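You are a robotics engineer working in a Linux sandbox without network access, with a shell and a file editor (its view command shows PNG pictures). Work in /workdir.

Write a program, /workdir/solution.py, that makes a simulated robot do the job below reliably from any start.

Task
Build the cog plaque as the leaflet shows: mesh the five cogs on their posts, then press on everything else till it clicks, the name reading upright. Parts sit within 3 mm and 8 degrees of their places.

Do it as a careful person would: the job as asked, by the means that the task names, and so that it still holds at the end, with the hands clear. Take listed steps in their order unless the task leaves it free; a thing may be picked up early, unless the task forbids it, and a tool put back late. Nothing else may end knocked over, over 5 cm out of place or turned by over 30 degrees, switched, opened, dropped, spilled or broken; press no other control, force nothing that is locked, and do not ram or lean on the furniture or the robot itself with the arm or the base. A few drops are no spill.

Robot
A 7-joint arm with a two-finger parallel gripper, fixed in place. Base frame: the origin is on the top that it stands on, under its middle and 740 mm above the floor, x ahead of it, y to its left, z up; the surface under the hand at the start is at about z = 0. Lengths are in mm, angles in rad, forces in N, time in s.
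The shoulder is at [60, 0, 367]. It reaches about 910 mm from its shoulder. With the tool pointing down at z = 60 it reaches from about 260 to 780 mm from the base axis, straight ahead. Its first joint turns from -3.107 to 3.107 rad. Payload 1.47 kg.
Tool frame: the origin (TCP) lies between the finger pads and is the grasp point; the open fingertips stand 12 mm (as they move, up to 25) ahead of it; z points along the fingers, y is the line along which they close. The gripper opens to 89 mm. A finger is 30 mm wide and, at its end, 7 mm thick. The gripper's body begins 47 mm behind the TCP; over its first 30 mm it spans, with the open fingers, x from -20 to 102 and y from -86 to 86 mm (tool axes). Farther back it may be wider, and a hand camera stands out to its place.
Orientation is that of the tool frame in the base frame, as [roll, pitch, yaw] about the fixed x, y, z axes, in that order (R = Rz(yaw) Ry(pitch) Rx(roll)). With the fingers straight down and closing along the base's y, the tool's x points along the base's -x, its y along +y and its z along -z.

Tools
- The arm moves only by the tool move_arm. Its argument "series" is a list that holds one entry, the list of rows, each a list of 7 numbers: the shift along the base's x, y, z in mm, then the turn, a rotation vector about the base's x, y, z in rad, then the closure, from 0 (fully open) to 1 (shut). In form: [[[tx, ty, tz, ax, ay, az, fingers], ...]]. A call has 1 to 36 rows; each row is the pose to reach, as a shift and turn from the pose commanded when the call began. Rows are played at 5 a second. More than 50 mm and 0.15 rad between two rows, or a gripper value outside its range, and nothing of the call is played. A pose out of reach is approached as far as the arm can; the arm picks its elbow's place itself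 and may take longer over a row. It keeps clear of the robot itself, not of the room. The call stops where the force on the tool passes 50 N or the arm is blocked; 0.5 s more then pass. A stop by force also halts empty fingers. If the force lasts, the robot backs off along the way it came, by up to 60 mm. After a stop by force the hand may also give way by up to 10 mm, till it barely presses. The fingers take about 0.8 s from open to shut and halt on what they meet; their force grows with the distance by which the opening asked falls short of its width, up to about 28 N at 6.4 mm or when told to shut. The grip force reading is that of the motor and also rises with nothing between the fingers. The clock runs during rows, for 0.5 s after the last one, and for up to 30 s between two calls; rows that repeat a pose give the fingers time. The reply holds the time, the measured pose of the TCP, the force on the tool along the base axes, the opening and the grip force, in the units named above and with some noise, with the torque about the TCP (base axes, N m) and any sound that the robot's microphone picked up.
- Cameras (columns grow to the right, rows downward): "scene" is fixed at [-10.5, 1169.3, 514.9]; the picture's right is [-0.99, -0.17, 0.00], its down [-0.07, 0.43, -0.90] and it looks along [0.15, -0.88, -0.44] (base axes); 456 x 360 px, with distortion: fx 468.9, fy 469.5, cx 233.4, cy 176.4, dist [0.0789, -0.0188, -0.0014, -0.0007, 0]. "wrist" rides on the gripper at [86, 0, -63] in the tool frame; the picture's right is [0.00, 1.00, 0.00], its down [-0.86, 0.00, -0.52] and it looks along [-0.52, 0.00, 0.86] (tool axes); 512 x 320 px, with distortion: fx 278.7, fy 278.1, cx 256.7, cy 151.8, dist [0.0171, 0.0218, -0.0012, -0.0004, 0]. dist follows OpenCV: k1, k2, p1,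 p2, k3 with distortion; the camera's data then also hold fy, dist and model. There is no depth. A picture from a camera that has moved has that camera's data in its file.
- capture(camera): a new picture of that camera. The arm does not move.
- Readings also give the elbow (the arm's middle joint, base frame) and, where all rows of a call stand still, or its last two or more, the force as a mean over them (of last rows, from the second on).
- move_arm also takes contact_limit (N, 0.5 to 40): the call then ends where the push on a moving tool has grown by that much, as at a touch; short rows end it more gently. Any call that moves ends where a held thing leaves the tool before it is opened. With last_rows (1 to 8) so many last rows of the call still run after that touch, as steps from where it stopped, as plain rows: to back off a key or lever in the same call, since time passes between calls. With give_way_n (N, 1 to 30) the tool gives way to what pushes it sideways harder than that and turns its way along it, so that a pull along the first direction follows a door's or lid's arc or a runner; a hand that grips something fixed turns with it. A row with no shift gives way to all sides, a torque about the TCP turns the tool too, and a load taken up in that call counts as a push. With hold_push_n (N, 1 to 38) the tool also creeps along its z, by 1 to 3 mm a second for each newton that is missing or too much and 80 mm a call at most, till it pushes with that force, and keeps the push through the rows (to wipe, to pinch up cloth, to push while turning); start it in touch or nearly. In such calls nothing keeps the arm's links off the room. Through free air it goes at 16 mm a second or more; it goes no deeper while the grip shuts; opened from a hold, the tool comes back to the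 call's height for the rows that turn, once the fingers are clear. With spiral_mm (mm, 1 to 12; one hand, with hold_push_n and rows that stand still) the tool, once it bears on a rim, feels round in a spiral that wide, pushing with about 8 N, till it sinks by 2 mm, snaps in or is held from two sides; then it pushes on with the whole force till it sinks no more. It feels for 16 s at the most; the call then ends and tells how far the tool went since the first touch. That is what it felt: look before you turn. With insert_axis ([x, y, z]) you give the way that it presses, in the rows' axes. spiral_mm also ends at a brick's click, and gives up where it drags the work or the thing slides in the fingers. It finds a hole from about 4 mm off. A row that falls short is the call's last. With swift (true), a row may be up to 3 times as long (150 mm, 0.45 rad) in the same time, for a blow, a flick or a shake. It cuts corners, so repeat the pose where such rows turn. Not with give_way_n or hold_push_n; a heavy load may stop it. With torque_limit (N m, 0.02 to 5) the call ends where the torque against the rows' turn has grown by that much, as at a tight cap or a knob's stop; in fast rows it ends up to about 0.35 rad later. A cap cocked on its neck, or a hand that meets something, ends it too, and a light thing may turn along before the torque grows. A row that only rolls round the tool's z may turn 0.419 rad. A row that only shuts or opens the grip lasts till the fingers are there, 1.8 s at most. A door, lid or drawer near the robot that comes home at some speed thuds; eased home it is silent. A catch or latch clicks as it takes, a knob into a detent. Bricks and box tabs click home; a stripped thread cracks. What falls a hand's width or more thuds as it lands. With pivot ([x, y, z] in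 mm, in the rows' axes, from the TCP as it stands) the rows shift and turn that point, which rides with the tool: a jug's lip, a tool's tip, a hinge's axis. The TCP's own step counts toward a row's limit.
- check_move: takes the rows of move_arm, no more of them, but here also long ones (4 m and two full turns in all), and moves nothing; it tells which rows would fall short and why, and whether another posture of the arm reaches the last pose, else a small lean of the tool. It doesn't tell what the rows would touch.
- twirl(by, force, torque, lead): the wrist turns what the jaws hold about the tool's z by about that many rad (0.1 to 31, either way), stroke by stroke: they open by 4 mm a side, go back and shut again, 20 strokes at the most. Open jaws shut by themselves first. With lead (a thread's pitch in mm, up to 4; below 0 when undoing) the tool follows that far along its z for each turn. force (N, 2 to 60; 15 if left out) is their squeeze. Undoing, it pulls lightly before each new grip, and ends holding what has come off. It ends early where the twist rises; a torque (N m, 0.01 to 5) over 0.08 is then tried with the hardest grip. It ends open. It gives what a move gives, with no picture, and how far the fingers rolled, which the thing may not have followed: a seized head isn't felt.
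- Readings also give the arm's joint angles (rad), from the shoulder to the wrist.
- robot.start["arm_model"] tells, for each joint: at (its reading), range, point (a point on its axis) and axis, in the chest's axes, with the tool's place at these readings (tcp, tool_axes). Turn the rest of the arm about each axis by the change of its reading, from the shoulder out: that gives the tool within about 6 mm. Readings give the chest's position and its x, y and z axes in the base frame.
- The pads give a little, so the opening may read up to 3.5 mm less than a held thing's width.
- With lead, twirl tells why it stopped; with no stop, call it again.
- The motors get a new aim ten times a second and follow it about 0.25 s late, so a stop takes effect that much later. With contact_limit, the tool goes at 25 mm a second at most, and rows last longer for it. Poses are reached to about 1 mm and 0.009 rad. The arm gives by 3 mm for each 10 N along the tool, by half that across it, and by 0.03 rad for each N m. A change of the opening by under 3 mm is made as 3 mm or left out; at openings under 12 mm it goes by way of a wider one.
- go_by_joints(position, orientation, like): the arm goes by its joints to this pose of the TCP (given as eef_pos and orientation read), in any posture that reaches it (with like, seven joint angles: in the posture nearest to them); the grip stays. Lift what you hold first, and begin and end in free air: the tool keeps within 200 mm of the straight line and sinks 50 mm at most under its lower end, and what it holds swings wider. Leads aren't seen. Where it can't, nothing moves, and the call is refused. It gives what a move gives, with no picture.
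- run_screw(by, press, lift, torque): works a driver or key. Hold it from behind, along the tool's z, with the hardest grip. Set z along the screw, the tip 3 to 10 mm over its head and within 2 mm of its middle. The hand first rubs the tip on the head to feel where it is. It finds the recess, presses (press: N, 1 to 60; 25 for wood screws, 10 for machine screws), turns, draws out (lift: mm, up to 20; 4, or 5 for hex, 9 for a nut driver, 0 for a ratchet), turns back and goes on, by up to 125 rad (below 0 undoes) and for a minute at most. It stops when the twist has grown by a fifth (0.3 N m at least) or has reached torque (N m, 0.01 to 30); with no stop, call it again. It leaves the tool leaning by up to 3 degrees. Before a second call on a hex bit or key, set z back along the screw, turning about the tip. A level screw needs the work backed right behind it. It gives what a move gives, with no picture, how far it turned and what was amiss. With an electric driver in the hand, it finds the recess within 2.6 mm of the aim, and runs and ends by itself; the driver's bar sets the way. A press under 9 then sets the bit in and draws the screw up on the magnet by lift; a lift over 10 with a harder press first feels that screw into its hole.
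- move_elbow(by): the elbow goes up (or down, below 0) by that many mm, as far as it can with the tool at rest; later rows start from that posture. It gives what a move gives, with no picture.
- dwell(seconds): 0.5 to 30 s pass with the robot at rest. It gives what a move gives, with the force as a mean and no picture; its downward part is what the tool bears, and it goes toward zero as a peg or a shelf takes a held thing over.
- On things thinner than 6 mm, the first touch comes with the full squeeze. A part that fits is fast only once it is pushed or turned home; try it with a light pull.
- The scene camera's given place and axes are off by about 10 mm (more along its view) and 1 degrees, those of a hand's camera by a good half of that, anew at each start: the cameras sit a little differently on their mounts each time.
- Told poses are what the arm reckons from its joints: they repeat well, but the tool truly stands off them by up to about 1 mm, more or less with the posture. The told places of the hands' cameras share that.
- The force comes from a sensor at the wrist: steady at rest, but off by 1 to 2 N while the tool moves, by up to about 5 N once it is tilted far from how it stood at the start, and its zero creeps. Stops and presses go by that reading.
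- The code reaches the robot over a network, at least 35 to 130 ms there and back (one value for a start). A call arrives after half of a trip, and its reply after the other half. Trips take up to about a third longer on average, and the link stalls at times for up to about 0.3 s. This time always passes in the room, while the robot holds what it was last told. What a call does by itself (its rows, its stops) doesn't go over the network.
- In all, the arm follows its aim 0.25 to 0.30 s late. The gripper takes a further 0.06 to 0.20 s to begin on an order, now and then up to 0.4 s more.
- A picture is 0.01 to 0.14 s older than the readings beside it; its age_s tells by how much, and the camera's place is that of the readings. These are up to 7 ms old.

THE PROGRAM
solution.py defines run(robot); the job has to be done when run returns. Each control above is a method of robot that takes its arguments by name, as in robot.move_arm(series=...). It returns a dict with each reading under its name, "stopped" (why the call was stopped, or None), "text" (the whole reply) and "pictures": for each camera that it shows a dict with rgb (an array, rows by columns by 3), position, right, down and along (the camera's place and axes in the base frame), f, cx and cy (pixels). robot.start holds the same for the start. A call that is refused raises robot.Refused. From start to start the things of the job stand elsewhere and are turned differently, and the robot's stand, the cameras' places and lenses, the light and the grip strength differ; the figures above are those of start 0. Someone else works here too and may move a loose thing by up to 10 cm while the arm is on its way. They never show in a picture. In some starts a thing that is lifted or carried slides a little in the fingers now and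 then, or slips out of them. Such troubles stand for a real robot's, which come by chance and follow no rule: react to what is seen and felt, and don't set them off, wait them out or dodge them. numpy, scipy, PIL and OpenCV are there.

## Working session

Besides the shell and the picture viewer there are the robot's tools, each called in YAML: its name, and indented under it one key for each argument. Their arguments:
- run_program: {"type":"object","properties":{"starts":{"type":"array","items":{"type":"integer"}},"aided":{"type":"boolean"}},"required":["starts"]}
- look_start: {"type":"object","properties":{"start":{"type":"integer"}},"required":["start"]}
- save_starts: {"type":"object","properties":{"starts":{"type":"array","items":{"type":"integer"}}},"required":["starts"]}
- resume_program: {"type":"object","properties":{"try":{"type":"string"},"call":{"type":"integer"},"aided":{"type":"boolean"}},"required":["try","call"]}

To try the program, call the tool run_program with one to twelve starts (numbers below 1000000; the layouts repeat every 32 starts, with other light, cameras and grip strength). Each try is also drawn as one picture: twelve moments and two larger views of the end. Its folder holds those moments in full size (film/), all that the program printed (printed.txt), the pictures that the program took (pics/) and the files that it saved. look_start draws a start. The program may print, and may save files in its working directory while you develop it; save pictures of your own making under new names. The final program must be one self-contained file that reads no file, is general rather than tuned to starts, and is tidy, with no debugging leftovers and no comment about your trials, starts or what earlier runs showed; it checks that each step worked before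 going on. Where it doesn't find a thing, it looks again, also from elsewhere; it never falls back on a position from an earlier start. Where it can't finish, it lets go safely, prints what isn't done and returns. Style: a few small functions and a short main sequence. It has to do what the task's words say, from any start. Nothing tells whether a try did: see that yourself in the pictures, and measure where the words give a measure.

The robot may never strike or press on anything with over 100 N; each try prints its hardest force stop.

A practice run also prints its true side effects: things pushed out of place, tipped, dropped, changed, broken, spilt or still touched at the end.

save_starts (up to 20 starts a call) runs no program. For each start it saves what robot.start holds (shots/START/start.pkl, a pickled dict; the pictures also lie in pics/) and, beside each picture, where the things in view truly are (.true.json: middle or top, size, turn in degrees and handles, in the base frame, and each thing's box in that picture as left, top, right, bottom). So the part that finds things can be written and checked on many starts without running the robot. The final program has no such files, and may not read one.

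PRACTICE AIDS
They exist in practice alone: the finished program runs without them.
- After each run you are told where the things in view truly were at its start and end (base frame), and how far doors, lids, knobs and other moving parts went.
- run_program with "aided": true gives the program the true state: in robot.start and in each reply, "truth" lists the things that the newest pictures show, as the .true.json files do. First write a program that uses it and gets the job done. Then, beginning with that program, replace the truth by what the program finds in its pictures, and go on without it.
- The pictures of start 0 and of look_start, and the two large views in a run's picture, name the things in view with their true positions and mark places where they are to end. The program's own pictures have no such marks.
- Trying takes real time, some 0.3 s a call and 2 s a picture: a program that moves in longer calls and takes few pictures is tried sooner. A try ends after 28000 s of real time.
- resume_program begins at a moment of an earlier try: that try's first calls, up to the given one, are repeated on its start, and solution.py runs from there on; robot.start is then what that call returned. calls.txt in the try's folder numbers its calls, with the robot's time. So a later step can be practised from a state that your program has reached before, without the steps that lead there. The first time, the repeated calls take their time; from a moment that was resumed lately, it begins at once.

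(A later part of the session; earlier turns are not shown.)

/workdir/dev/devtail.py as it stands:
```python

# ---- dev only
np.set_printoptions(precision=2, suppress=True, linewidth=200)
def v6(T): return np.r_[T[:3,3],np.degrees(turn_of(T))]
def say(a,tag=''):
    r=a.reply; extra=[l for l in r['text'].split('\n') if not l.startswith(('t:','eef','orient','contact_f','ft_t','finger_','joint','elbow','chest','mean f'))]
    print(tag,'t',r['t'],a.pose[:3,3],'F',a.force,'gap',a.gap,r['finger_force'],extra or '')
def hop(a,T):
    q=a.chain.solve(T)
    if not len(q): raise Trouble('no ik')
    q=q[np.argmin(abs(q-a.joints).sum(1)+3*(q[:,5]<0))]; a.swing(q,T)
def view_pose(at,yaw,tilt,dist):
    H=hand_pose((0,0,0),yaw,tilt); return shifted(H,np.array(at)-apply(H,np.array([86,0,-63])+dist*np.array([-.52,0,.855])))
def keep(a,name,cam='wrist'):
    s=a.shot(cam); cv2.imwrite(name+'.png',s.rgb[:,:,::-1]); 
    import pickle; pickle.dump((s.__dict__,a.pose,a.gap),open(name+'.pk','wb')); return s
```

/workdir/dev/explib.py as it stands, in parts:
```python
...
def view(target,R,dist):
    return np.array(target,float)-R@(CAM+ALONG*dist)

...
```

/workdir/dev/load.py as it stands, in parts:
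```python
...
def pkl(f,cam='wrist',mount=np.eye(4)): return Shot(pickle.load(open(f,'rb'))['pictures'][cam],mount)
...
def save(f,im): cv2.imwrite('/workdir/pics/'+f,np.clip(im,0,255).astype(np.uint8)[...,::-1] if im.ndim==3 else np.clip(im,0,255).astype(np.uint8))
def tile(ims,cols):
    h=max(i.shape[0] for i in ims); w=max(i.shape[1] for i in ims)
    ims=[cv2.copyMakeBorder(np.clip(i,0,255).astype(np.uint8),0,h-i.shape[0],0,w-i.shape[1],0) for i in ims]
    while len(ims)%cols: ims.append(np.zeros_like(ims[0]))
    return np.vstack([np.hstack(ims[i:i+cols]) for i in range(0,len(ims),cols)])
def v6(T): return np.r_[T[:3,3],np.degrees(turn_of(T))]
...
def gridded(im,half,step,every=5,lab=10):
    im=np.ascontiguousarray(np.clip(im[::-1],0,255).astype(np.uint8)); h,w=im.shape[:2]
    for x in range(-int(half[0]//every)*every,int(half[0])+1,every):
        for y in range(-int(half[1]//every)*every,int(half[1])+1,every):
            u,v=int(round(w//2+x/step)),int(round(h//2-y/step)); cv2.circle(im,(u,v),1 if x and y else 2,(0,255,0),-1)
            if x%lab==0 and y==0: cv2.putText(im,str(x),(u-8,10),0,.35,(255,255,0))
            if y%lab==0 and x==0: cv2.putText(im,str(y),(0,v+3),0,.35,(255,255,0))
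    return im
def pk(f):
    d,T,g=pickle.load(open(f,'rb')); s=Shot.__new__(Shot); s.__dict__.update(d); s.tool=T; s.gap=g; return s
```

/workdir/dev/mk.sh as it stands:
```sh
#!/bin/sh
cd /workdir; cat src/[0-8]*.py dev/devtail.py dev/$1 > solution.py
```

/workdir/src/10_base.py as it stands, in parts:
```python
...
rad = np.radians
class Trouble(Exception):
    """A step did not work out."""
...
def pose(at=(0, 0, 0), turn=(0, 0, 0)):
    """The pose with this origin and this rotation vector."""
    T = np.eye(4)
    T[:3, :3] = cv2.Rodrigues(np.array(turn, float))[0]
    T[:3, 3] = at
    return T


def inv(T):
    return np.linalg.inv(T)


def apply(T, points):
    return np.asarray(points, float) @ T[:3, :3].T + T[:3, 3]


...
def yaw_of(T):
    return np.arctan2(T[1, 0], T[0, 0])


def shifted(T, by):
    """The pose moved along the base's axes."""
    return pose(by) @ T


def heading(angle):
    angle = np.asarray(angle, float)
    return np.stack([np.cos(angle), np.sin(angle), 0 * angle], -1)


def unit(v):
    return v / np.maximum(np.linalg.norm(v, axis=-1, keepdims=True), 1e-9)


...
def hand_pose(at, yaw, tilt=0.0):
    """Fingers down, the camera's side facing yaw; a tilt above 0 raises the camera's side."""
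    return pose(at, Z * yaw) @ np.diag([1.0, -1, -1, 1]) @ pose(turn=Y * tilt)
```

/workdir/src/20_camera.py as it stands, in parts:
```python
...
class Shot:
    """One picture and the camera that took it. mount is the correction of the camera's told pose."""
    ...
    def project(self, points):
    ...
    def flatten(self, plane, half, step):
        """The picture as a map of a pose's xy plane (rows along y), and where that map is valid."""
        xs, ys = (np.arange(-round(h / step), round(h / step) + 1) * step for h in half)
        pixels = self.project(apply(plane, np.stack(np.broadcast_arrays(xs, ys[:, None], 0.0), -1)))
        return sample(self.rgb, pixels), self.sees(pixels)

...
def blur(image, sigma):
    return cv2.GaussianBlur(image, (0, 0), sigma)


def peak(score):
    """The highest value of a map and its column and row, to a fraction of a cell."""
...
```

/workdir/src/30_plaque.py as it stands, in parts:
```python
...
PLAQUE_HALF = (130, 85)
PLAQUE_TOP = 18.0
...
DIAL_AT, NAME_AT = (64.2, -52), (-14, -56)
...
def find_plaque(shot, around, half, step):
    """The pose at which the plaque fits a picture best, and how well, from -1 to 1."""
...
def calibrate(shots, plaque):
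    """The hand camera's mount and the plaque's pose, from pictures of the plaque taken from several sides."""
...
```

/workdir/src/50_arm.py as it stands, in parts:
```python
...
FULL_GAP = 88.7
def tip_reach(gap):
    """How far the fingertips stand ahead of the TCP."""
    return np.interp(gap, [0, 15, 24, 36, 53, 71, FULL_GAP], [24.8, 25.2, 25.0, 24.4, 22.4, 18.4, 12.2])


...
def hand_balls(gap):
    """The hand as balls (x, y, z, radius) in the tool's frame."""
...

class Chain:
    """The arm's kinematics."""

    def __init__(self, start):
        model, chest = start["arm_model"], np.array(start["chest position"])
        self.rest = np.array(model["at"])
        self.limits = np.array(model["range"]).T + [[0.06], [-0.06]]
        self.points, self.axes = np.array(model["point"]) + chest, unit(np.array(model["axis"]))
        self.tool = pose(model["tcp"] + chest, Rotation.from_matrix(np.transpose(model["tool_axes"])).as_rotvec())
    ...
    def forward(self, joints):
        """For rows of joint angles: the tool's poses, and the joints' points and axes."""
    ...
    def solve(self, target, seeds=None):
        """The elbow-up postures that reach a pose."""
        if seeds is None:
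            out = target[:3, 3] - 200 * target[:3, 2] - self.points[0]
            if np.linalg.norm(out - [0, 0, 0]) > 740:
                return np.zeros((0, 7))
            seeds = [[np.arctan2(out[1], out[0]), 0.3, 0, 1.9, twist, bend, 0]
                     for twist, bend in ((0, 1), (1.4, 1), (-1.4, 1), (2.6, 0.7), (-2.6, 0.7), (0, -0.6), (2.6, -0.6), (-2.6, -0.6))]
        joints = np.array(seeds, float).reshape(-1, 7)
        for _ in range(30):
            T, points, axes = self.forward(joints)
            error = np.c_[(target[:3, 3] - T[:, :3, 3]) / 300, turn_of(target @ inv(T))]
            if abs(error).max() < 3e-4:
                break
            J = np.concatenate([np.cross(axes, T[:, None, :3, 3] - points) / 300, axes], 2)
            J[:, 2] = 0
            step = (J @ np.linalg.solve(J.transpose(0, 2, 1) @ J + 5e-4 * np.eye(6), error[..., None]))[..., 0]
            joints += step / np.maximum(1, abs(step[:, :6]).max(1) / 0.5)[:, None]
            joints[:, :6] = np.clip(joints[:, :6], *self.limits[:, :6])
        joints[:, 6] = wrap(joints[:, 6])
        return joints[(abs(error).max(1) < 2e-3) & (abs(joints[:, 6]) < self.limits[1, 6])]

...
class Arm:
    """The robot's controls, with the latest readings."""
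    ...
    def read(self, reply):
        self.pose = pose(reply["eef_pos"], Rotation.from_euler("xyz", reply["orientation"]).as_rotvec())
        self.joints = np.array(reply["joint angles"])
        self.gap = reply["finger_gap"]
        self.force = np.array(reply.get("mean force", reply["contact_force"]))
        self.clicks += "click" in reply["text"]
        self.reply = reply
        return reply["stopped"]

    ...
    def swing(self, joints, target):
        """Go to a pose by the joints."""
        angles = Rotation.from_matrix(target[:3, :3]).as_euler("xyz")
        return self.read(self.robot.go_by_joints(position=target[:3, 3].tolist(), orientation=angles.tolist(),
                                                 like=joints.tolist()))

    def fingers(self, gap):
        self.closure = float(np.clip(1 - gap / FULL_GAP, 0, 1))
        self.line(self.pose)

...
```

View /workdir/pics/a.png

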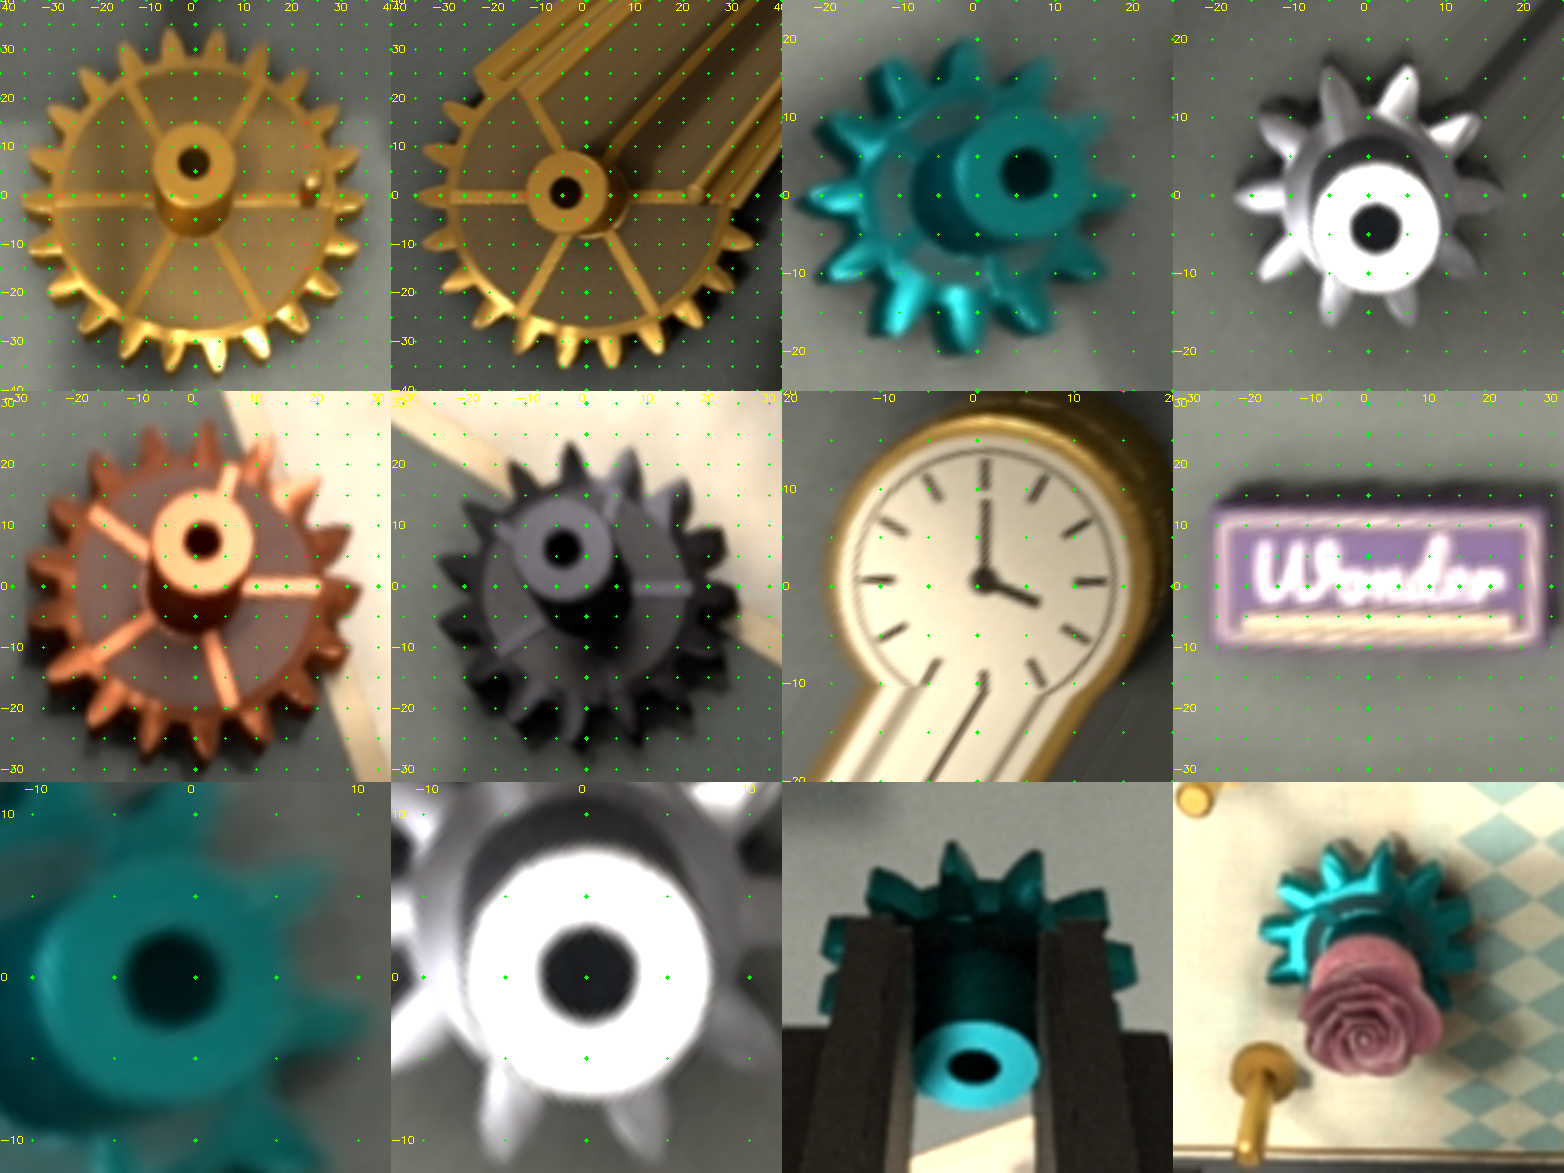

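```bash
cd /workdir/dev; cat > a8.py <<'E'
from load import *
M,Q=pickle.load(open('cal0.pkl','rb'))
R='../runs/008_start0/';R5='../runs/005_start0/';R7='../runs/007_start0/'
def ort(s,T,h,st,ev=10,lab=20): return gridded(s.flatten(T,h,st)[0]*1.3,h,st,ev,lab)
ims=[]
for s in (pkl(R7+'w0.pkl',mount=M),pkl(R7+'v2.pkl',mount=M),pk(R+'stand0.pk')):
    ims.append(ort(s,Q@pose([345,0,0]),(45,150),0.4))
ims.append(ort(pkl(R7+'w0.pkl',mount=M),Q@pose([345,0,-12]),(45,150),0.4))
ims.append(ort(pkl(R7+'w2.pkl',mount=M),Q@pose([-380,0,-12]),(45,150),0.4))
L=Q@pose([0,160,-18.5],X*rad(62))@pose([0,140,0])
l=[ort(pkl(R5+f'{n}.pkl',mount=M),L,(270,160),1.1,20,40) for n in('l2','l5')]
save('a.png',np.hstack([tile(ims,5),cv2.copyMakeBorder(tile(l,1),0,751-2*l[0].shape[0],0,0,0)]))
E
python3 a8.py
```

```text
(no output)
```

View /workdir/pics/a.png

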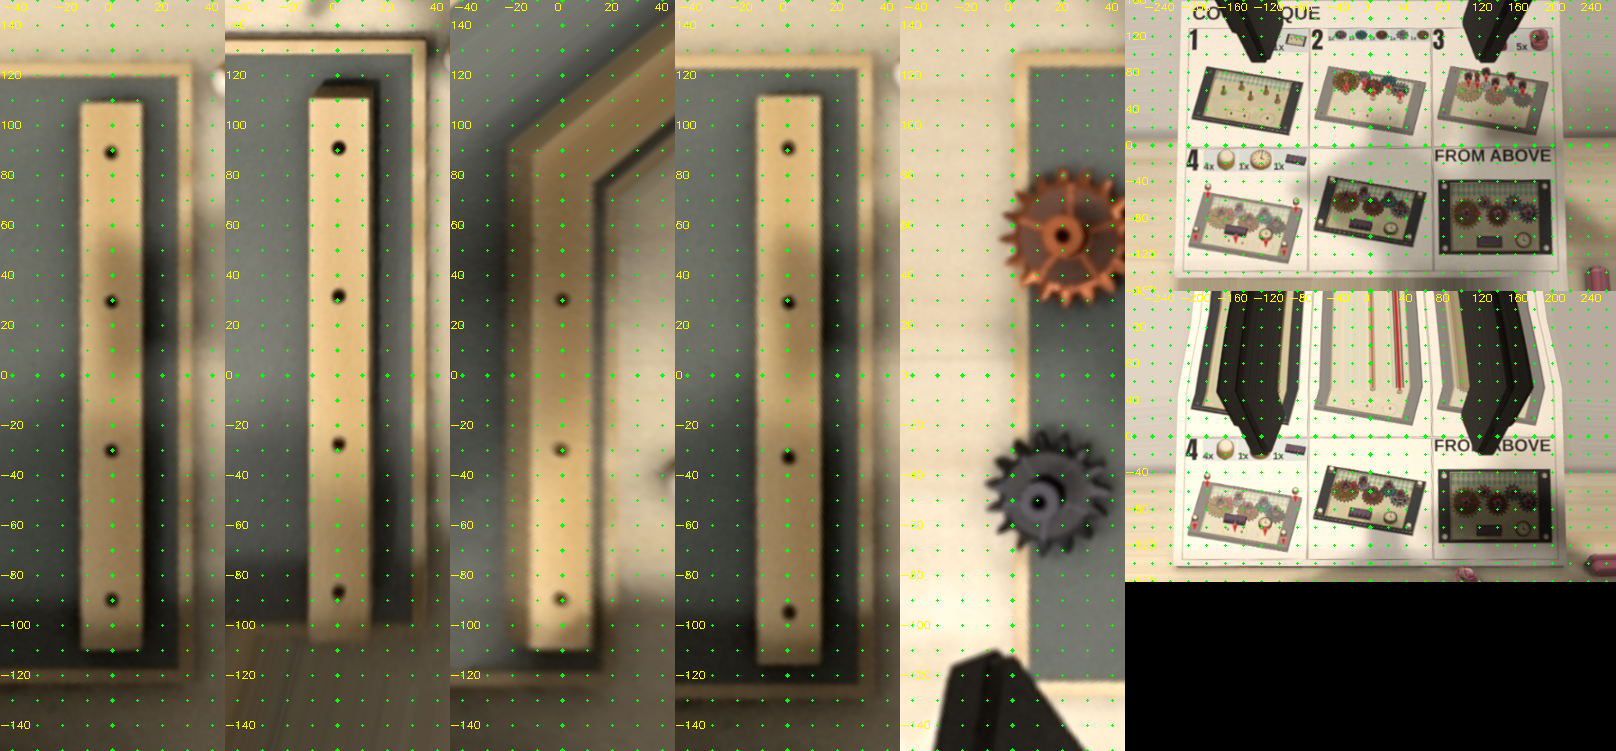

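```bash
cd /workdir/src; cat > 40_room.py <<'E'

# ---------------------------------------------------------------- obstacles

class Block:
    """A box from z = low to high in a pose; with a radius its upright edges are rounded, up to a cylinder."""

    def __init__(self, T, half, low, high, radius=0.0, margin=0.0):
        self.pose = T @ pose(Z * (low + high) / 2)
        self.half, self.radius, self.margin = np.array([*half, (high - low) / 2]), radius, margin

    def distance(self, points):
        q = abs((points - self.pose[:3, 3]) @ self.pose[:3, :3]) - self.half
        flat = np.hypot(np.maximum(q[..., 0], 0), np.maximum(q[..., 1], 0)) + np.minimum(q[..., :2].max(-1), 0) - self.radius
        return np.hypot(np.maximum(flat, 0), np.maximum(q[..., 2], 0)) + np.minimum(np.maximum(flat, q[..., 2]), 0)

    def skin(self, grow=0.0):
        """Points that span the block."""
        steps = [np.linspace(-h, h, int(h / 15) + 2) for h in self.half + [0, 0, grow]]
        corners = np.stack(np.meshgrid(*steps), -1).reshape(-1, 1, 3)
        return apply(self.pose, (corners + (self.radius + grow) * heading(np.arange(16) * np.pi / 8)).reshape(-1, 3))


def rod(T, radius, low, high, margin=0.0):
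    return Block(T, (0, 0), low, high, radius, margin)


def clearance(balls, blocks):
    """The least room, up to 30 mm, that each set of balls (x, y, z, radius) leaves to the blocks."""
    room = np.full(balls.shape[:-1], 30.0)
    middle = balls[..., :3].mean(tuple(range(balls.ndim - 2)))
    spread = (np.linalg.norm(balls[..., :3] - middle, axis=-1) + balls[..., 3]).reshape(-1, len(middle)).max(0)
    for block in blocks:
        near = np.flatnonzero(block.distance(middle) < spread + block.margin + 30)
        if len(near):
            some = balls[..., near, :]
            room[..., near] = np.minimum(room[..., near], block.distance(some[..., :3]) - some[..., 3] - block.margin)
    return room.min(-1)


def carried(poses, balls):
    """A set of balls at each of several poses."""
    poses = np.asarray(poses)
    centres = balls[:, :3] @ poses[..., :3, :3].swapaxes(-1, -2) + poses[..., None, :3, 3]
    return np.concatenate([centres, np.broadcast_to(balls[:, 3:], centres.shape[:-1] + (1,))], -1)


def hide(shot, blocks, grow):
    """Mark the pixels that these blocks cover as hidden."""
    for block in blocks:
        points = block.skin(grow)
        points = points[(points - shot.eye) @ shot.pose[:3, 2] > 15]
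        if len(points) > 2:
            cv2.fillConvexPoly(shot.hidden, cv2.convexHull(np.round(shot.project(points)).astype(np.int32)), 1)


STAND = [Block(pose([0, 43, 0]), (141, 176), 0, 100, margin=5), rod(pose([60, 0, 0]), 52, 100, 420, 5),
         rod(pose([-90, 180, 0]), 32, 100, 1200, 10)]
MAT_HALF, MAT_TOP = (380, 130), 6.0
RAIL_AT, RAIL_TOP = 345, 18.0
SHEET_HALF, SHEET_LEAN = (210, 149), rad(63)


def sheet_pose(mat, x, y):
    """The middle of the leaflet's sheet, when the middle of its foot stands at this place by the mat."""
    return mat @ pose([x, y, 0], X * SHEET_LEAN) @ pose([0, SHEET_HALF[1], 0])


def find_sheet(shot, mat):
    """The leaflet's pose, from the two dark pictures in its lower row, and how well they fit."""
    x, y = np.arange(-210, 211, 2.0), np.arange(-148, -19, 2.0)[:, None]
    dark = (abs(x - 134) < 60) & (abs(y + 80) < 40) | (abs(x) < 57) & (abs(y + 76 + x * 0.16) < 33)
    pattern = blur(np.where(dark, 0, 1).astype(np.float32), 2)
    best = (-1, None)
    for foot in range(130, 191, 5):
        rgb, valid = shot.flatten(sheet_pose(mat, 0, foot) @ pose([0, -84, 0]), (340, 64), 2)
        level = np.log(rgb.mean(2) + 25)
        seen = np.where(valid, level, np.median(level)).astype(np.float32)
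        score, at = peak(cv2.matchTemplate(seen, pattern, cv2.TM_CCOEFF_NORMED))
        if score > best[0]:
            best = (score, sheet_pose(mat, at[0] * 2 - 130, foot))
    return best[1], best[0]

E
cat > 60_cell.py <<'E'

# ---------------------------------------------------------------- moving about the workplace

CAMERA = pose([86, 0, -63], Y * -0.544) @ pose(turn=Z * np.pi / 2)
YAWS = rad(np.arange(0, 360, 15))


class Cell:
    """The arm and what is known of the things around it."""

    def __init__(self, robot):
        self.arm = Arm(robot)
        self.plaque = self.mat = self.sheet = None
        self.loose, self.fitted = [], {}
        self.held = None
        self.table, self.white = 0.0, np.ones(3, np.float32)

    def lay_out(self, plaque):
        self.plaque, self.table = plaque, plaque[2, 3] - PLAQUE_TOP
        self.mat = shifted(plaque, -Z * PLAQUE_TOP)

    def screens(self):
        """The tall things that block the view."""
        wide = Block(sheet_pose(self.mat, 0, 150), np.add(SHEET_HALF, (100, 0)), -120, 0, margin=10)
        return STAND + [wide if self.sheet is None else Block(self.sheet, SHEET_HALF, -120, 0, margin=10)]

    def fixtures(self):
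        """The table, the mat with its rail, the plaque, the tall things and the bounds of the work space."""
        mat = self.mat
        return self.screens() + [
            Block(mat, (2000, 2000), -100, 0), Block(mat, MAT_HALF, -10, MAT_TOP),
            Block(mat @ pose(X * RAIL_AT), (13, 110), 0, RAIL_TOP, margin=0.7),
            Block(self.plaque, PLAQUE_HALF, -20, 0, margin=0.7),
            Block(mat @ pose(Y * 820), (2000, 500), 0, 2000), Block(mat @ pose(Y * 680), (2000, 500), 480, 2000),
            Block(mat @ pose(X * 1130), (500, 2000), 0, 2000)]

    def assembly(self):
        """The posts and what has been fitted."""
        blocks = [rod(self.plaque @ pose([*kind.post, 0]), radius, 0, high, 0.5)
                  for kind in COGS for radius, high in ((7, COG_SEAT), (3, POST_TOP))]
        blocks += [rod(self.plaque @ pose([*at, 0]), 2, 0, 7) for at in PEGS]
        return blocks + [block for kind, at in self.fitted.values() for block in kind.blocks(self.plaque @ at, 0.7)]

    def obstacles(self, but=None):
        loose = [block for part in self.loose if part is not but for block in part.kind.blocks(part.pose, 2)]
        return self.fixtures() + self.assembly() + loose

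    def load(self, gap=None):
        """The hand and what it holds, as balls."""
        balls = hand_balls(self.arm.gap if gap is None else gap)
        return balls if self.held is None else np.vstack([balls, carried(self.held.pose, self.held.kind.balls())])

    def posture(self, poses, blocks):
        """Joint angles for the first of some nearby poses, from which the arm follows them all with room to spare."""
        chain = self.arm.chain
        options = chain.solve(poses[0])
        for joints in sorted(options, key=self.strain):
            track = [joints]
            for T in poses[1:]:
                track += list(chain.solve(T, track[-1]))
            if len(track) == len(poses) and abs(np.diff(track + track[-1:], axis=0)).max() < 1.0:
                if clearance(chain.balls(track), blocks).min() > 0 and clearance(chain.balls(track)[:, :4], STAND).min() > 10:
                    return joints
        return None

    def strain(self, joints):
        """How awkward a posture is, and how far off."""
        awkward = 4 * (joints[5] < 0) + 8 * max(0.25 - abs(joints[5]), 0) + max(abs(joints[4]) - 1.5, 0)
        return awkward + 0.3 * abs(joints - self.arm.joints).sum()

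    def route(self, goal):
        """Postures that lead to the goal with room all the way."""
        chain, blocks, load = self.arm.chain, self.obstacles(), self.load()

        def room(track):
            return np.minimum(clearance(carried(chain.forward(track)[0], load), blocks), clearance(chain.balls(track), blocks) + 8)

        def free(a, b):
            rooms = room(np.linspace(a, b, int(abs(b - a).max() / 0.06) + 3))
            return rooms.min() > min(14, rooms[0] - 1, rooms[-1] - 1)

        def raised(joints):
            T = chain.forward(joints)[0][0]
            inward = -unit((T[:3, 3] - chain.points[0]) * [1, 1, 0])
            found = [chain.solve(shifted(T, Z * up + inward * back), joints)
                     for up, back in ((50, 0), (60, 50), (120, 0), (120, 80), (120, -80), (200, 0), (200, -100))]
            return [[]] + [[q[0]] for q in found if len(q) and free(joints, q[0])]

        start = self.arm.joints
        if free(start, goal):
            return [goal]
        ways = sorted(((a, b) for a in raised(start) for b in raised(goal)), key=lambda way: len(way[0] + way[1]))
        over = [[]] + [[q] for up in (200, 260) for yaw in YAWS[::6]
                       for q in chain.solve(hand_pose(apply(self.mat, [0, -40, up]), yaw))[:1]]
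        for middle in over:
            for first, last in ways:
                stops = [([start] + first)[-1]] + middle + [(last + [goal])[0]]
                if all(free(a, b) for a, b in zip(stops, stops[1:])):
                    return first + middle + last + [goal]
        raise Trouble("there is no free way")

    def travel(self, target, goal):
        """Bring the hand to a pose, in the given posture."""
        arm, start = self.arm, self.arm.joints
        for stop in self.route(goal):
            count = int(abs(stop - start)[:6].max() / 1.3) + 1
            for joints in np.linspace(start, stop, count + 1)[1:]:
                last = np.allclose(joints, goal)
                try:
                    stopped = arm.swing(joints, target if last else arm.chain.forward(joints)[0][0])
                except arm.robot.Refused as refusal:
                    raise Trouble(f"the move was refused: {refusal}") from None
                if stopped:
                    raise Trouble(f"the move was stopped: {stopped}")
            start = stop

    def photo(self):
        """A picture from the hand, in balanced colours and with the fingers and the tall things marked as hidden."""
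        shot = self.arm.shot()
        shot.rgb *= self.white
        hide(shot, finger_blocks(self.arm.pose, self.arm.gap), 0.6)
        if self.mat is not None:
            hide(shot, self.screens(), 4)
        return shot

    def look(self, point, distance, yaw=None, slant=0.0, aside=0.0):
        """A picture of a point: from about this far, with the camera's side facing about this way, slant off the plumb."""
        yaw = yaw_of(self.arm.pose) if yaw is None else yaw
        wishes = sorted((abs(turn) + 2.5 * abs(lean - slant) + farther / 80, turn, lean, farther)
                        for turn in wrap(YAWS) for lean in slant + rad([0, 16, -14, 32]) for farther in (0, 50, -40)
                        if farther >= 0 or distance > 250)
        blocks, load = self.obstacles(), self.load()
        for _, turn, lean, farther in wishes:
            T = hand_pose((0, 0, 0), yaw + turn, 0.544 - lean)
            eye = apply(T @ CAMERA, [0, 0, 0])
            T = shifted(T, point - apply(T @ CAMERA, [aside, -0.08 * distance, distance + farther]))
            sight = np.c_[np.linspace(point + Z * 25, eye + T[:3, 3], 12), np.zeros(12)]
            if clearance(carried(T, load), blocks) < 15 or clearance(sight, self.screens()) < -3:
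                continue
            joints = self.posture([T], blocks)
            if joints is not None:
                try:
                    self.travel(T, joints)
                except Trouble:
                    continue
                return self.photo()
        raise Trouble("there is no place to look from")

E
python3 - <<'E'
f='/workdir/src/50_arm.py'; s=open(f).read()
s=s.replace('''class Chain:''','''def finger_blocks(T, gap):
    tip = tip_reach(gap)
    return [Block(T @ pose(Y * side * (gap + thick) / 2), (wide, thick / 2), tip - back, tip - front)
            for side in (-1, 1) for wide, thick, front, back in ((15, 7, 0, 18), (15, 13, 15, 42), (15, 28, 38, 80))]


class Chain:''')
s=s.replace('self.clicks += "click" in reply["text"]','self.clicks += any(sound in str(reply.get("heard", "")) for sound in ("snap", "click"))')
s=s.replace("np.linalg.norm(out - [0, 0, 0])","np.linalg.norm(out)")
open(f,'w').write(s)
E
cat > 45_parts.py <<'E'
COG_SEAT, POST_TOP = 6.0, 31.0
PEGS = [DIAL_AT, (-32, -56), (4, -56)]
class K:
    def __init__(s,post): s.post=post
COGS=[K(p) for p in [(-67.5, 8.5), (-24.6, 33), (6.8, 5), (42.3, 31.8), (77.6, 9.3)]]
E
cat > 70_find.py <<'E'

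# ---------------------------------------------------------------- finding things

SPOTS = [(-30, -170), (-250, -170), (-330, -30), (-260, 80), (60, 70), (250, 90), (400, 100), (380, -40), (220, -60)]


def get_bearings(cell):
    """Find the plaque, calibrate the hand's camera on it, and find the leaflet."""
    arm = cell.arm
    rough, _ = find_plaque(Shot(arm.robot.start["pictures"]["scene"]), (150, 0), 750, 5)
    if apply(inv(rough), [0, 0, 0])[1] > 0:
        rough = rough @ pose(turn=Z * np.pi)
    cell.lay_out(rough)
    arm.fingers(14)
    plaque, score = find_plaque(cell.look(apply(rough, [0, -40, 0]), 350, yaw_of(rough) + np.pi / 2), rough[:2, 3], 330, 2.5)
    if score < 0.55:
        raise Trouble("the plaque is not found")
    cell.lay_out(plaque)
    ahead = yaw_of(plaque) + np.pi / 2
    arm.fingers(FULL_GAP)
    shots = [cell.look(plaque[:3, 3], distance, ahead + rad(turn), rad(slant), aside)
             for distance, turn, slant, aside in ((230, 0, 0, 75), (230, 0, 0, -75), (200, 0, 31, 0),
                                                  (220, 90, 25, 0), (220, -90, 25, 0), (210, -170, 31, 0))]
    arm.mount, plaque = calibrate(shots, plaque)
    cell.lay_out(plaque)
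    paper = np.vstack([shot.flatten(plaque @ pose([-65, -45, 0]), (18, 20), 2)[0].reshape(-1, 3) for shot in shots])
    tint = np.median(paper / paper[:, 1:2], axis=0)
    cell.white = (np.array([1.03, 1, 0.84]) / tint).astype(np.float32)
    arm.fingers(14)
    shot = cell.look(apply(cell.mat, [0, 165, 30]), 330, ahead, rad(-15))
    shot.hidden[:] = 0
    hide(shot, finger_blocks(arm.pose, arm.gap), 0.6)
    sheet, score = find_sheet(shot, cell.mat)
    print("sheet", v6(inv(cell.mat) @ sheet @ pose([0,-149,0])), score, tint, v6(arm.mount), v6(plaque))
    cell.sheet = sheet if score > 0.6 else None

E
cd ../dev; cat >> devtail.py <<'E'
import pickle
_photo=Cell.photo
def _logged(self):
    s=_photo(self); _logged.n+=1
    d=dict(s.__dict__); d['rgb']=np.round(s.rgb/self.white).astype(np.uint8); d['white']=self.white
    d['plaque']=self.plaque; d['mat']=self.mat; d['sheet']=self.sheet
    pickle.dump((d,self.arm.pose,self.arm.gap),open(f'p{_logged.n:03d}.pk','wb')); s.n=_logged.n; return s
_logged.n=0
Cell.photo=_logged
E
cat >> load.py <<'E'
def pk(f):
    d,T,g=pickle.load(open(f,'rb')); s=Shot.__new__(Shot); s.__dict__.update(d); s.tool=T; s.gap=g
    s.rgb=(s.rgb*d.get('white',1)).astype(np.float32); s.name=f; return s
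E
cat > e5.py <<'E'
def run(robot):
    cell=Cell(robot); arm=cell.arm
    seen={}
    def note(tr):
        for t in tr:
            if 'plaque' in t['name'] or 'board' in t['name']: print(t) if 'leaflet' in t['name'] else None; continue
            if not any(u['name']==t['name'] and np.linalg.norm(np.subtract(u['centre'],t['centre']))<8 for u in seen.values()): seen[len(seen)]=t
    note(robot.start['truth'])
    get_bearings(cell); print('bearings',arm.reply['t'],_logged.n)
    for x,y in SPOTS:
        try:
            s=cell.look(apply(cell.mat,[x,y,10]),320); print('spot',x,y,s.n,arm.reply['t'],arm.joints); note(robot.dwell(seconds=0.5)['truth'])
        except Trouble as e: print(x,y,e)
    arm.fingers(36)
    log=[]; cnt={}
    for t in sorted(seen.values(),key=lambda t:apply(inv(cell.mat),t['centre'])[0]):
        if t['size'][0]>80 or not any(w in t['name'] for w in ('cog','cap','pin','knob','dial','plate')): print('other',t); continue
        cnt[t['name']]=cnt.get(t['name'],0)+1
        if cnt[t['name']]>2 and t['tilt'] in (0,91): log.append((t,[])); continue
        c=np.array(t['centre']); ns=[]
        for dist,sl,tu in ((160,0,0),(170,31,0.7)):
            try: ns.append(cell.look(c,dist,yaw_of(arm.pose)+tu*(1 if arm.joints[6]>0 else -1),rad(sl)).n)
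            except Trouble as e: print(t,e)
        print(t['name'],ns,arm.reply['t'],arm.joints); log.append((t,ns))
    pickle.dump(log,open('log.pk','wb'))
E
./mk.sh e5.py
```

```text
(no output)
```

run_program:
  starts: [19,13]
  aided: true

```text
start 19: the program ran to its end; ended at 202 s after 127 calls; force stops 0; side effects: none; picture: runs/009_start19/film.png
truly, at the start (base frame, mm): brass cog middle [349.0, 525.0, 15.0], turned -90.0 degrees; steel cog middle [181.0, 688.0, 15.0], turned -89.0 degrees; copper cog middle [413.0, 657.0, 14.0], turned 126.0 degrees; teal cog middle [257.0, 515.0, 15.0], turned -21.0 degrees; iron cog middle [273.0, 718.0, 12.0], turned -21.0 degrees; pink rose cap middle [201.0, 557.0, 15.0], turned -90.0 degrees; pink rose cap middle [302.0, 114.0, 15.0], turned 155.0 degrees; pink rose cap middle [131.0, 545.0, 10.0], turned -73.0 degrees; pink rose cap middle [381.0, 63.0, 15.0], turned -7.0 degrees; pink rose cap middle [111.0, 486.0, 9.0], turned 162.0 degrees; pearl pin middle [227.0, 9.0, 13.0], turned 4.0 degrees; pearl pin middle [268.0, 39.0, 13.0], turned 164.0 degrees; pearl pin middle [342.0, 80.0, 14.0], turned -33.0 degrees; crank knob middle [236.0, -52.0, 12.0], turned -95.0 degrees; clock dial middle [284.0, 164.0, 11.0], turned 89.0 degrees; name plate middle [147.0, 375.0, 11.0], turned 81.0 degrees
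truly, at the end (base frame, mm): brass cog middle [349.0, 525.0, 15.0], turned -90.0 degrees; steel cog middle [181.0, 688.0, 15.0], turned -89.0 degrees; copper cog middle [413.0, 657.0, 14.0], turned 126.0 degrees; teal cog middle [257.0, 515.0, 15.0], turned -21.0 degrees; iron cog middle [273.0, 718.0, 12.0], turned -21.0 degrees; pink rose cap middle [201.0, 557.0, 15.0], turned -90.0 degrees; pink rose cap middle [302.0, 114.0, 15.0], turned 155.0 degrees; pink rose cap middle [131.0, 545.0, 10.0], turned -73.0 degrees; pink rose cap middle [381.0, 63.0, 15.0], turned -7.0 degrees; pink rose cap middle [111.0, 486.0, 9.0], turned 162.0 degrees; pearl pin middle [227.0, 9.0, 13.0], turned 4.0 degrees; pearl pin middle [363.0, 3.0, 14.0], turned 109.0 degrees; pearl pin middle [342.0, 80.0, 14.0], turned -33.0 degrees; pearl pin middle [194.0, -43.0, 13.0], turned 147.0 degrees; crank knob middle [236.0, -52.0, 12.0], turned -95.0 degrees; clock dial middle [284.0, 164.0, 11.0], turned 89.0 degrees
sheet [-72. 185.   0.  63.  -0.   0.] 0.37313809990882874 [0.89 1.   0.96] [-1.28  8.81 -8.65 -0.44  0.77  0.1 ] [279.37 319.34  19.99  -0.    -0.   -90.09]
bearings 56.0 8
spot -30 -170 9 62.4 [ 0.8  -0.36  0.02  3.07 -1.62 -0.37  0.95]
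spot -250 -170 10 69.4 [ 1.58  0.19  0.05  2.43  1.13 -0.04 -1.09]
spot -330 -30 11 72.0 [ 1.32  0.44 -0.04  2.04  0.87  0.21 -1.09]
spot -260 80 12 74.4 [ 1.02  0.4   0.01  2.07  0.95  0.33 -1.4 ]
spot 60 70 13 77.5 [ 0.4  -0.23  0.    2.78  1.    0.6  -2.02]
spot 250 90 14 80.5 [-0.28 -0.17 -0.02  2.69  0.67  0.92 -2.37]
spot 400 100 15 83.1 [-0.38 -0.17 -0.04  2.61  0.32  0.84 -2.22]
spot 380 -40 16 86.0 [-1.13 -0.55 -0.04  2.98  0.46  1.1  -2.5 ]
spot 220 -60 17 97.8 [-0.86 -0.15 -0.04  2.95 -2.52 -0.79  0.4 ]
iron cog [18, 19] 110.9 [ 1.22  1.03  0.02  1.22  0.16  0.68 -0.62]
steel cog [20, 21] 116.1 [ 1.4   1.05 -0.    1.08  0.    1.    0.36]
copper cog [22, 23] 121.8 [ 1.03  1.    0.01  1.25  0.16  0.67 -0.57]
pink rose cap [24, 25] 131.2 [ 1.34  0.64 -0.01  1.84  0.    0.67  0.54]
pink rose cap [26, 27] 139.4 [ 1.42  0.58  0.02  1.96 -0.02  0.6  -0.04]
brass cog [28, 29] 148.0 [ 1.07  0.7  -0.    1.72  0.01  0.72  0.27]
teal cog [30, 31] 156.8 [ 1.2   0.57 -0.    1.95 -0.01  0.62 -0.29]
name plate [32, 33] 167.0 [ 1.37  0.2  -0.02  2.59  0.01  0.34  0.28]
clock dial [34, 35] 177.6 [ 0.53 -0.06  0.12  2.96  0.03  0.23 -0.01]
pearl pin [36, 37] 187.9 [ 0.15 -0.03  0.13  2.91  0.02  0.26  0.08]
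pearl pin [38, 39] 195.0 [-0.07 -0.17 -0.01  3.09 -2.16  0.03  2.25]
crank knob [40, 41] 202.1 [-0.38 -0.13 -0.01  2.98  0.19  0.56  0.21]

start 13: the program ran to its end; ended at 184 s after 123 calls; force stops 0; side effects: none; picture: runs/009_start13/film.png
truly, at the start (base frame, mm): brass cog middle [689.0, 195.0, 15.0], turned -135.0 degrees; steel cog middle [752.0, 369.0, 15.0], turned -135.0 degrees; copper cog middle [851.0, 263.0, 13.0], turned -35.0 degrees; teal cog middle [617.0, 253.0, 15.0], turned -66.0 degrees; iron cog middle [688.0, 304.0, 15.0], turned -44.0 degrees; pink rose cap middle [474.0, 334.0, 9.0], turned -47.0 degrees; pink rose cap middle [483.0, -86.0, 15.0], turned -151.0 degrees; pink rose cap middle [407.0, 262.0, 9.0], turned 21.0 degrees; pink rose cap middle [358.0, -235.0, 12.0], turned 77.0 degrees; pink rose cap middle [481.0, 261.0, 15.0], turned 72.0 degrees; pearl pin middle [300.0, -139.0, 13.0], turned 23.0 degrees; pearl pin middle [438.0, -184.0, 9.0], turned 41.0 degrees; pearl pin middle [391.0, -129.0, 13.0], turned 66.0 degrees; pearl pin middle [341.0, -120.0, 13.0], turned 27.0 degrees; crank knob middle [264.0, -110.0, 12.0], turned -134.0 degrees; clock dial middle [411.0, -50.0, 11.0], turned 112.0 degrees
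truly, at the end (base frame, mm): brass cog middle [689.0, 195.0, 15.0], turned -135.0 degrees; steel cog middle [752.0, 369.0, 15.0], turned -135.0 degrees; copper cog middle [851.0, 263.0, 13.0], turned -35.0 degrees; teal cog middle [617.0, 253.0, 15.0], turned -66.0 degrees; iron cog middle [688.0, 304.0, 15.0], turned -44.0 degrees; pink rose cap middle [474.0, 334.0, 9.0], turned -47.0 degrees; pink rose cap middle [483.0, -86.0, 15.0], turned -151.0 degrees; pink rose cap middle [407.0, 262.0, 9.0], turned 21.0 degrees; pink rose cap middle [358.0, -235.0, 12.0], turned 77.0 degrees; pink rose cap middle [481.0, 261.0, 15.0], turned 72.0 degrees; pearl pin middle [300.0, -139.0, 13.0], turned 23.0 degrees; pearl pin middle [438.0, -184.0, 9.0], turned 41.0 degrees; pearl pin middle [391.0, -129.0, 13.0], turned 66.0 degrees; pearl pin middle [341.0, -120.0, 13.0], turned 27.0 degrees; crank knob middle [264.0, -110.0, 12.0], turned -134.0 degrees; clock dial middle [411.0, -50.0, 11.0], turned 112.0 degrees
sheet [ 42. 180.   0.  63.  -0.  -0.] 0.6604470014572144 [1.08 1.   0.84] [ -6.75   1.47 -15.18   0.39  -0.36   0.45] [ 498.59  103.36   20.17   -0.     -0.   -135.15]
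bearings 42.5 8
spot -30 -170 9 44.4 [ 0.99  0.14  0.03  2.33 -0.68  0.95  2.29]
spot -250 -170 10 47.5 [ 0.95  0.78  0.01  1.35 -0.59  1.19  2.02]
spot -330 -30 11 51.0 [ 0.77  1.15 -0.04  0.73 -0.53  1.28  1.7 ]
spot -260 80 12 53.7 [ 0.56  0.83 -0.01  1.3  -0.65  0.98  1.71]
spot 60 70 13 58.9 [ 0.37 -0.06 -0.09  2.62 -1.05  0.56  1.98]
spot 250 90 14 65.8 [ 0.33 -0.16  0.03  2.91  1.83 -0.51 -0.78]
spot 400 100 15 73.6 [-1.58 -0.27 -0.05  3.01 -1.81 -0.48  0.81]
spot 380 -40 16 77.4 [-1.12 -0.53  0.03  2.89 -2.85 -0.57  2.35]
spot 220 -60 17 88.5 [ 1.01 -0.1   0.13  2.88  2.35 -0.74 -0.52]
steel cog [18, 19] 98.9 [ 0.52  1.18  0.    0.94 -0.12  0.8   0.43]
copper cog [20, 21] 104.5 [ 0.37  1.27  0.05  0.87 -0.61  0.6  -2.14]
iron cog [22, 23] 109.0 [ 0.43  1.06  0.01  1.06 -0.01  1.02 -0.76]
brass cog [24, 25] 114.0 [ 0.29  0.88  0.01  1.39 -0.    0.86 -0.21]
teal cog [26, 27] 118.6 [ 0.4   0.74  0.01  1.64 -0.01  0.75 -0.79]
pink rose cap [28, 29] 127.0 [ 0.67  0.54  0.01  2.04 -0.01  0.56  0.18]
pink rose cap [30, 31] 131.4 [ 0.55  0.44 -0.    2.18  0.01  0.52 -0.68]
clock dial [32, 33] 138.7 [-0.11  0.14 -0.04  2.69  0.02  0.31 -0.69]
name plate [34, 35] 148.1 [-0.01 -0.12  0.03  3.04  0.    0.22 -0.05]
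pearl pin [36, 37] 158.3 [-0.3   0.13 -0.05  2.7   0.03  0.31  0.24]
pearl pin [38, 39] 171.8 [-0.5   0.29  0.02  2.45 -0.01  0.39 -0.8 ]
crank knob [40, 41] 177.9 [-0.54 -0.18  0.01  3.1   0.01  0.23 -1.23]
pink rose cap [42, 43] 183.7 [-0.66  0.19 -0.02  2.6   0.02  0.35 -0.67]
```

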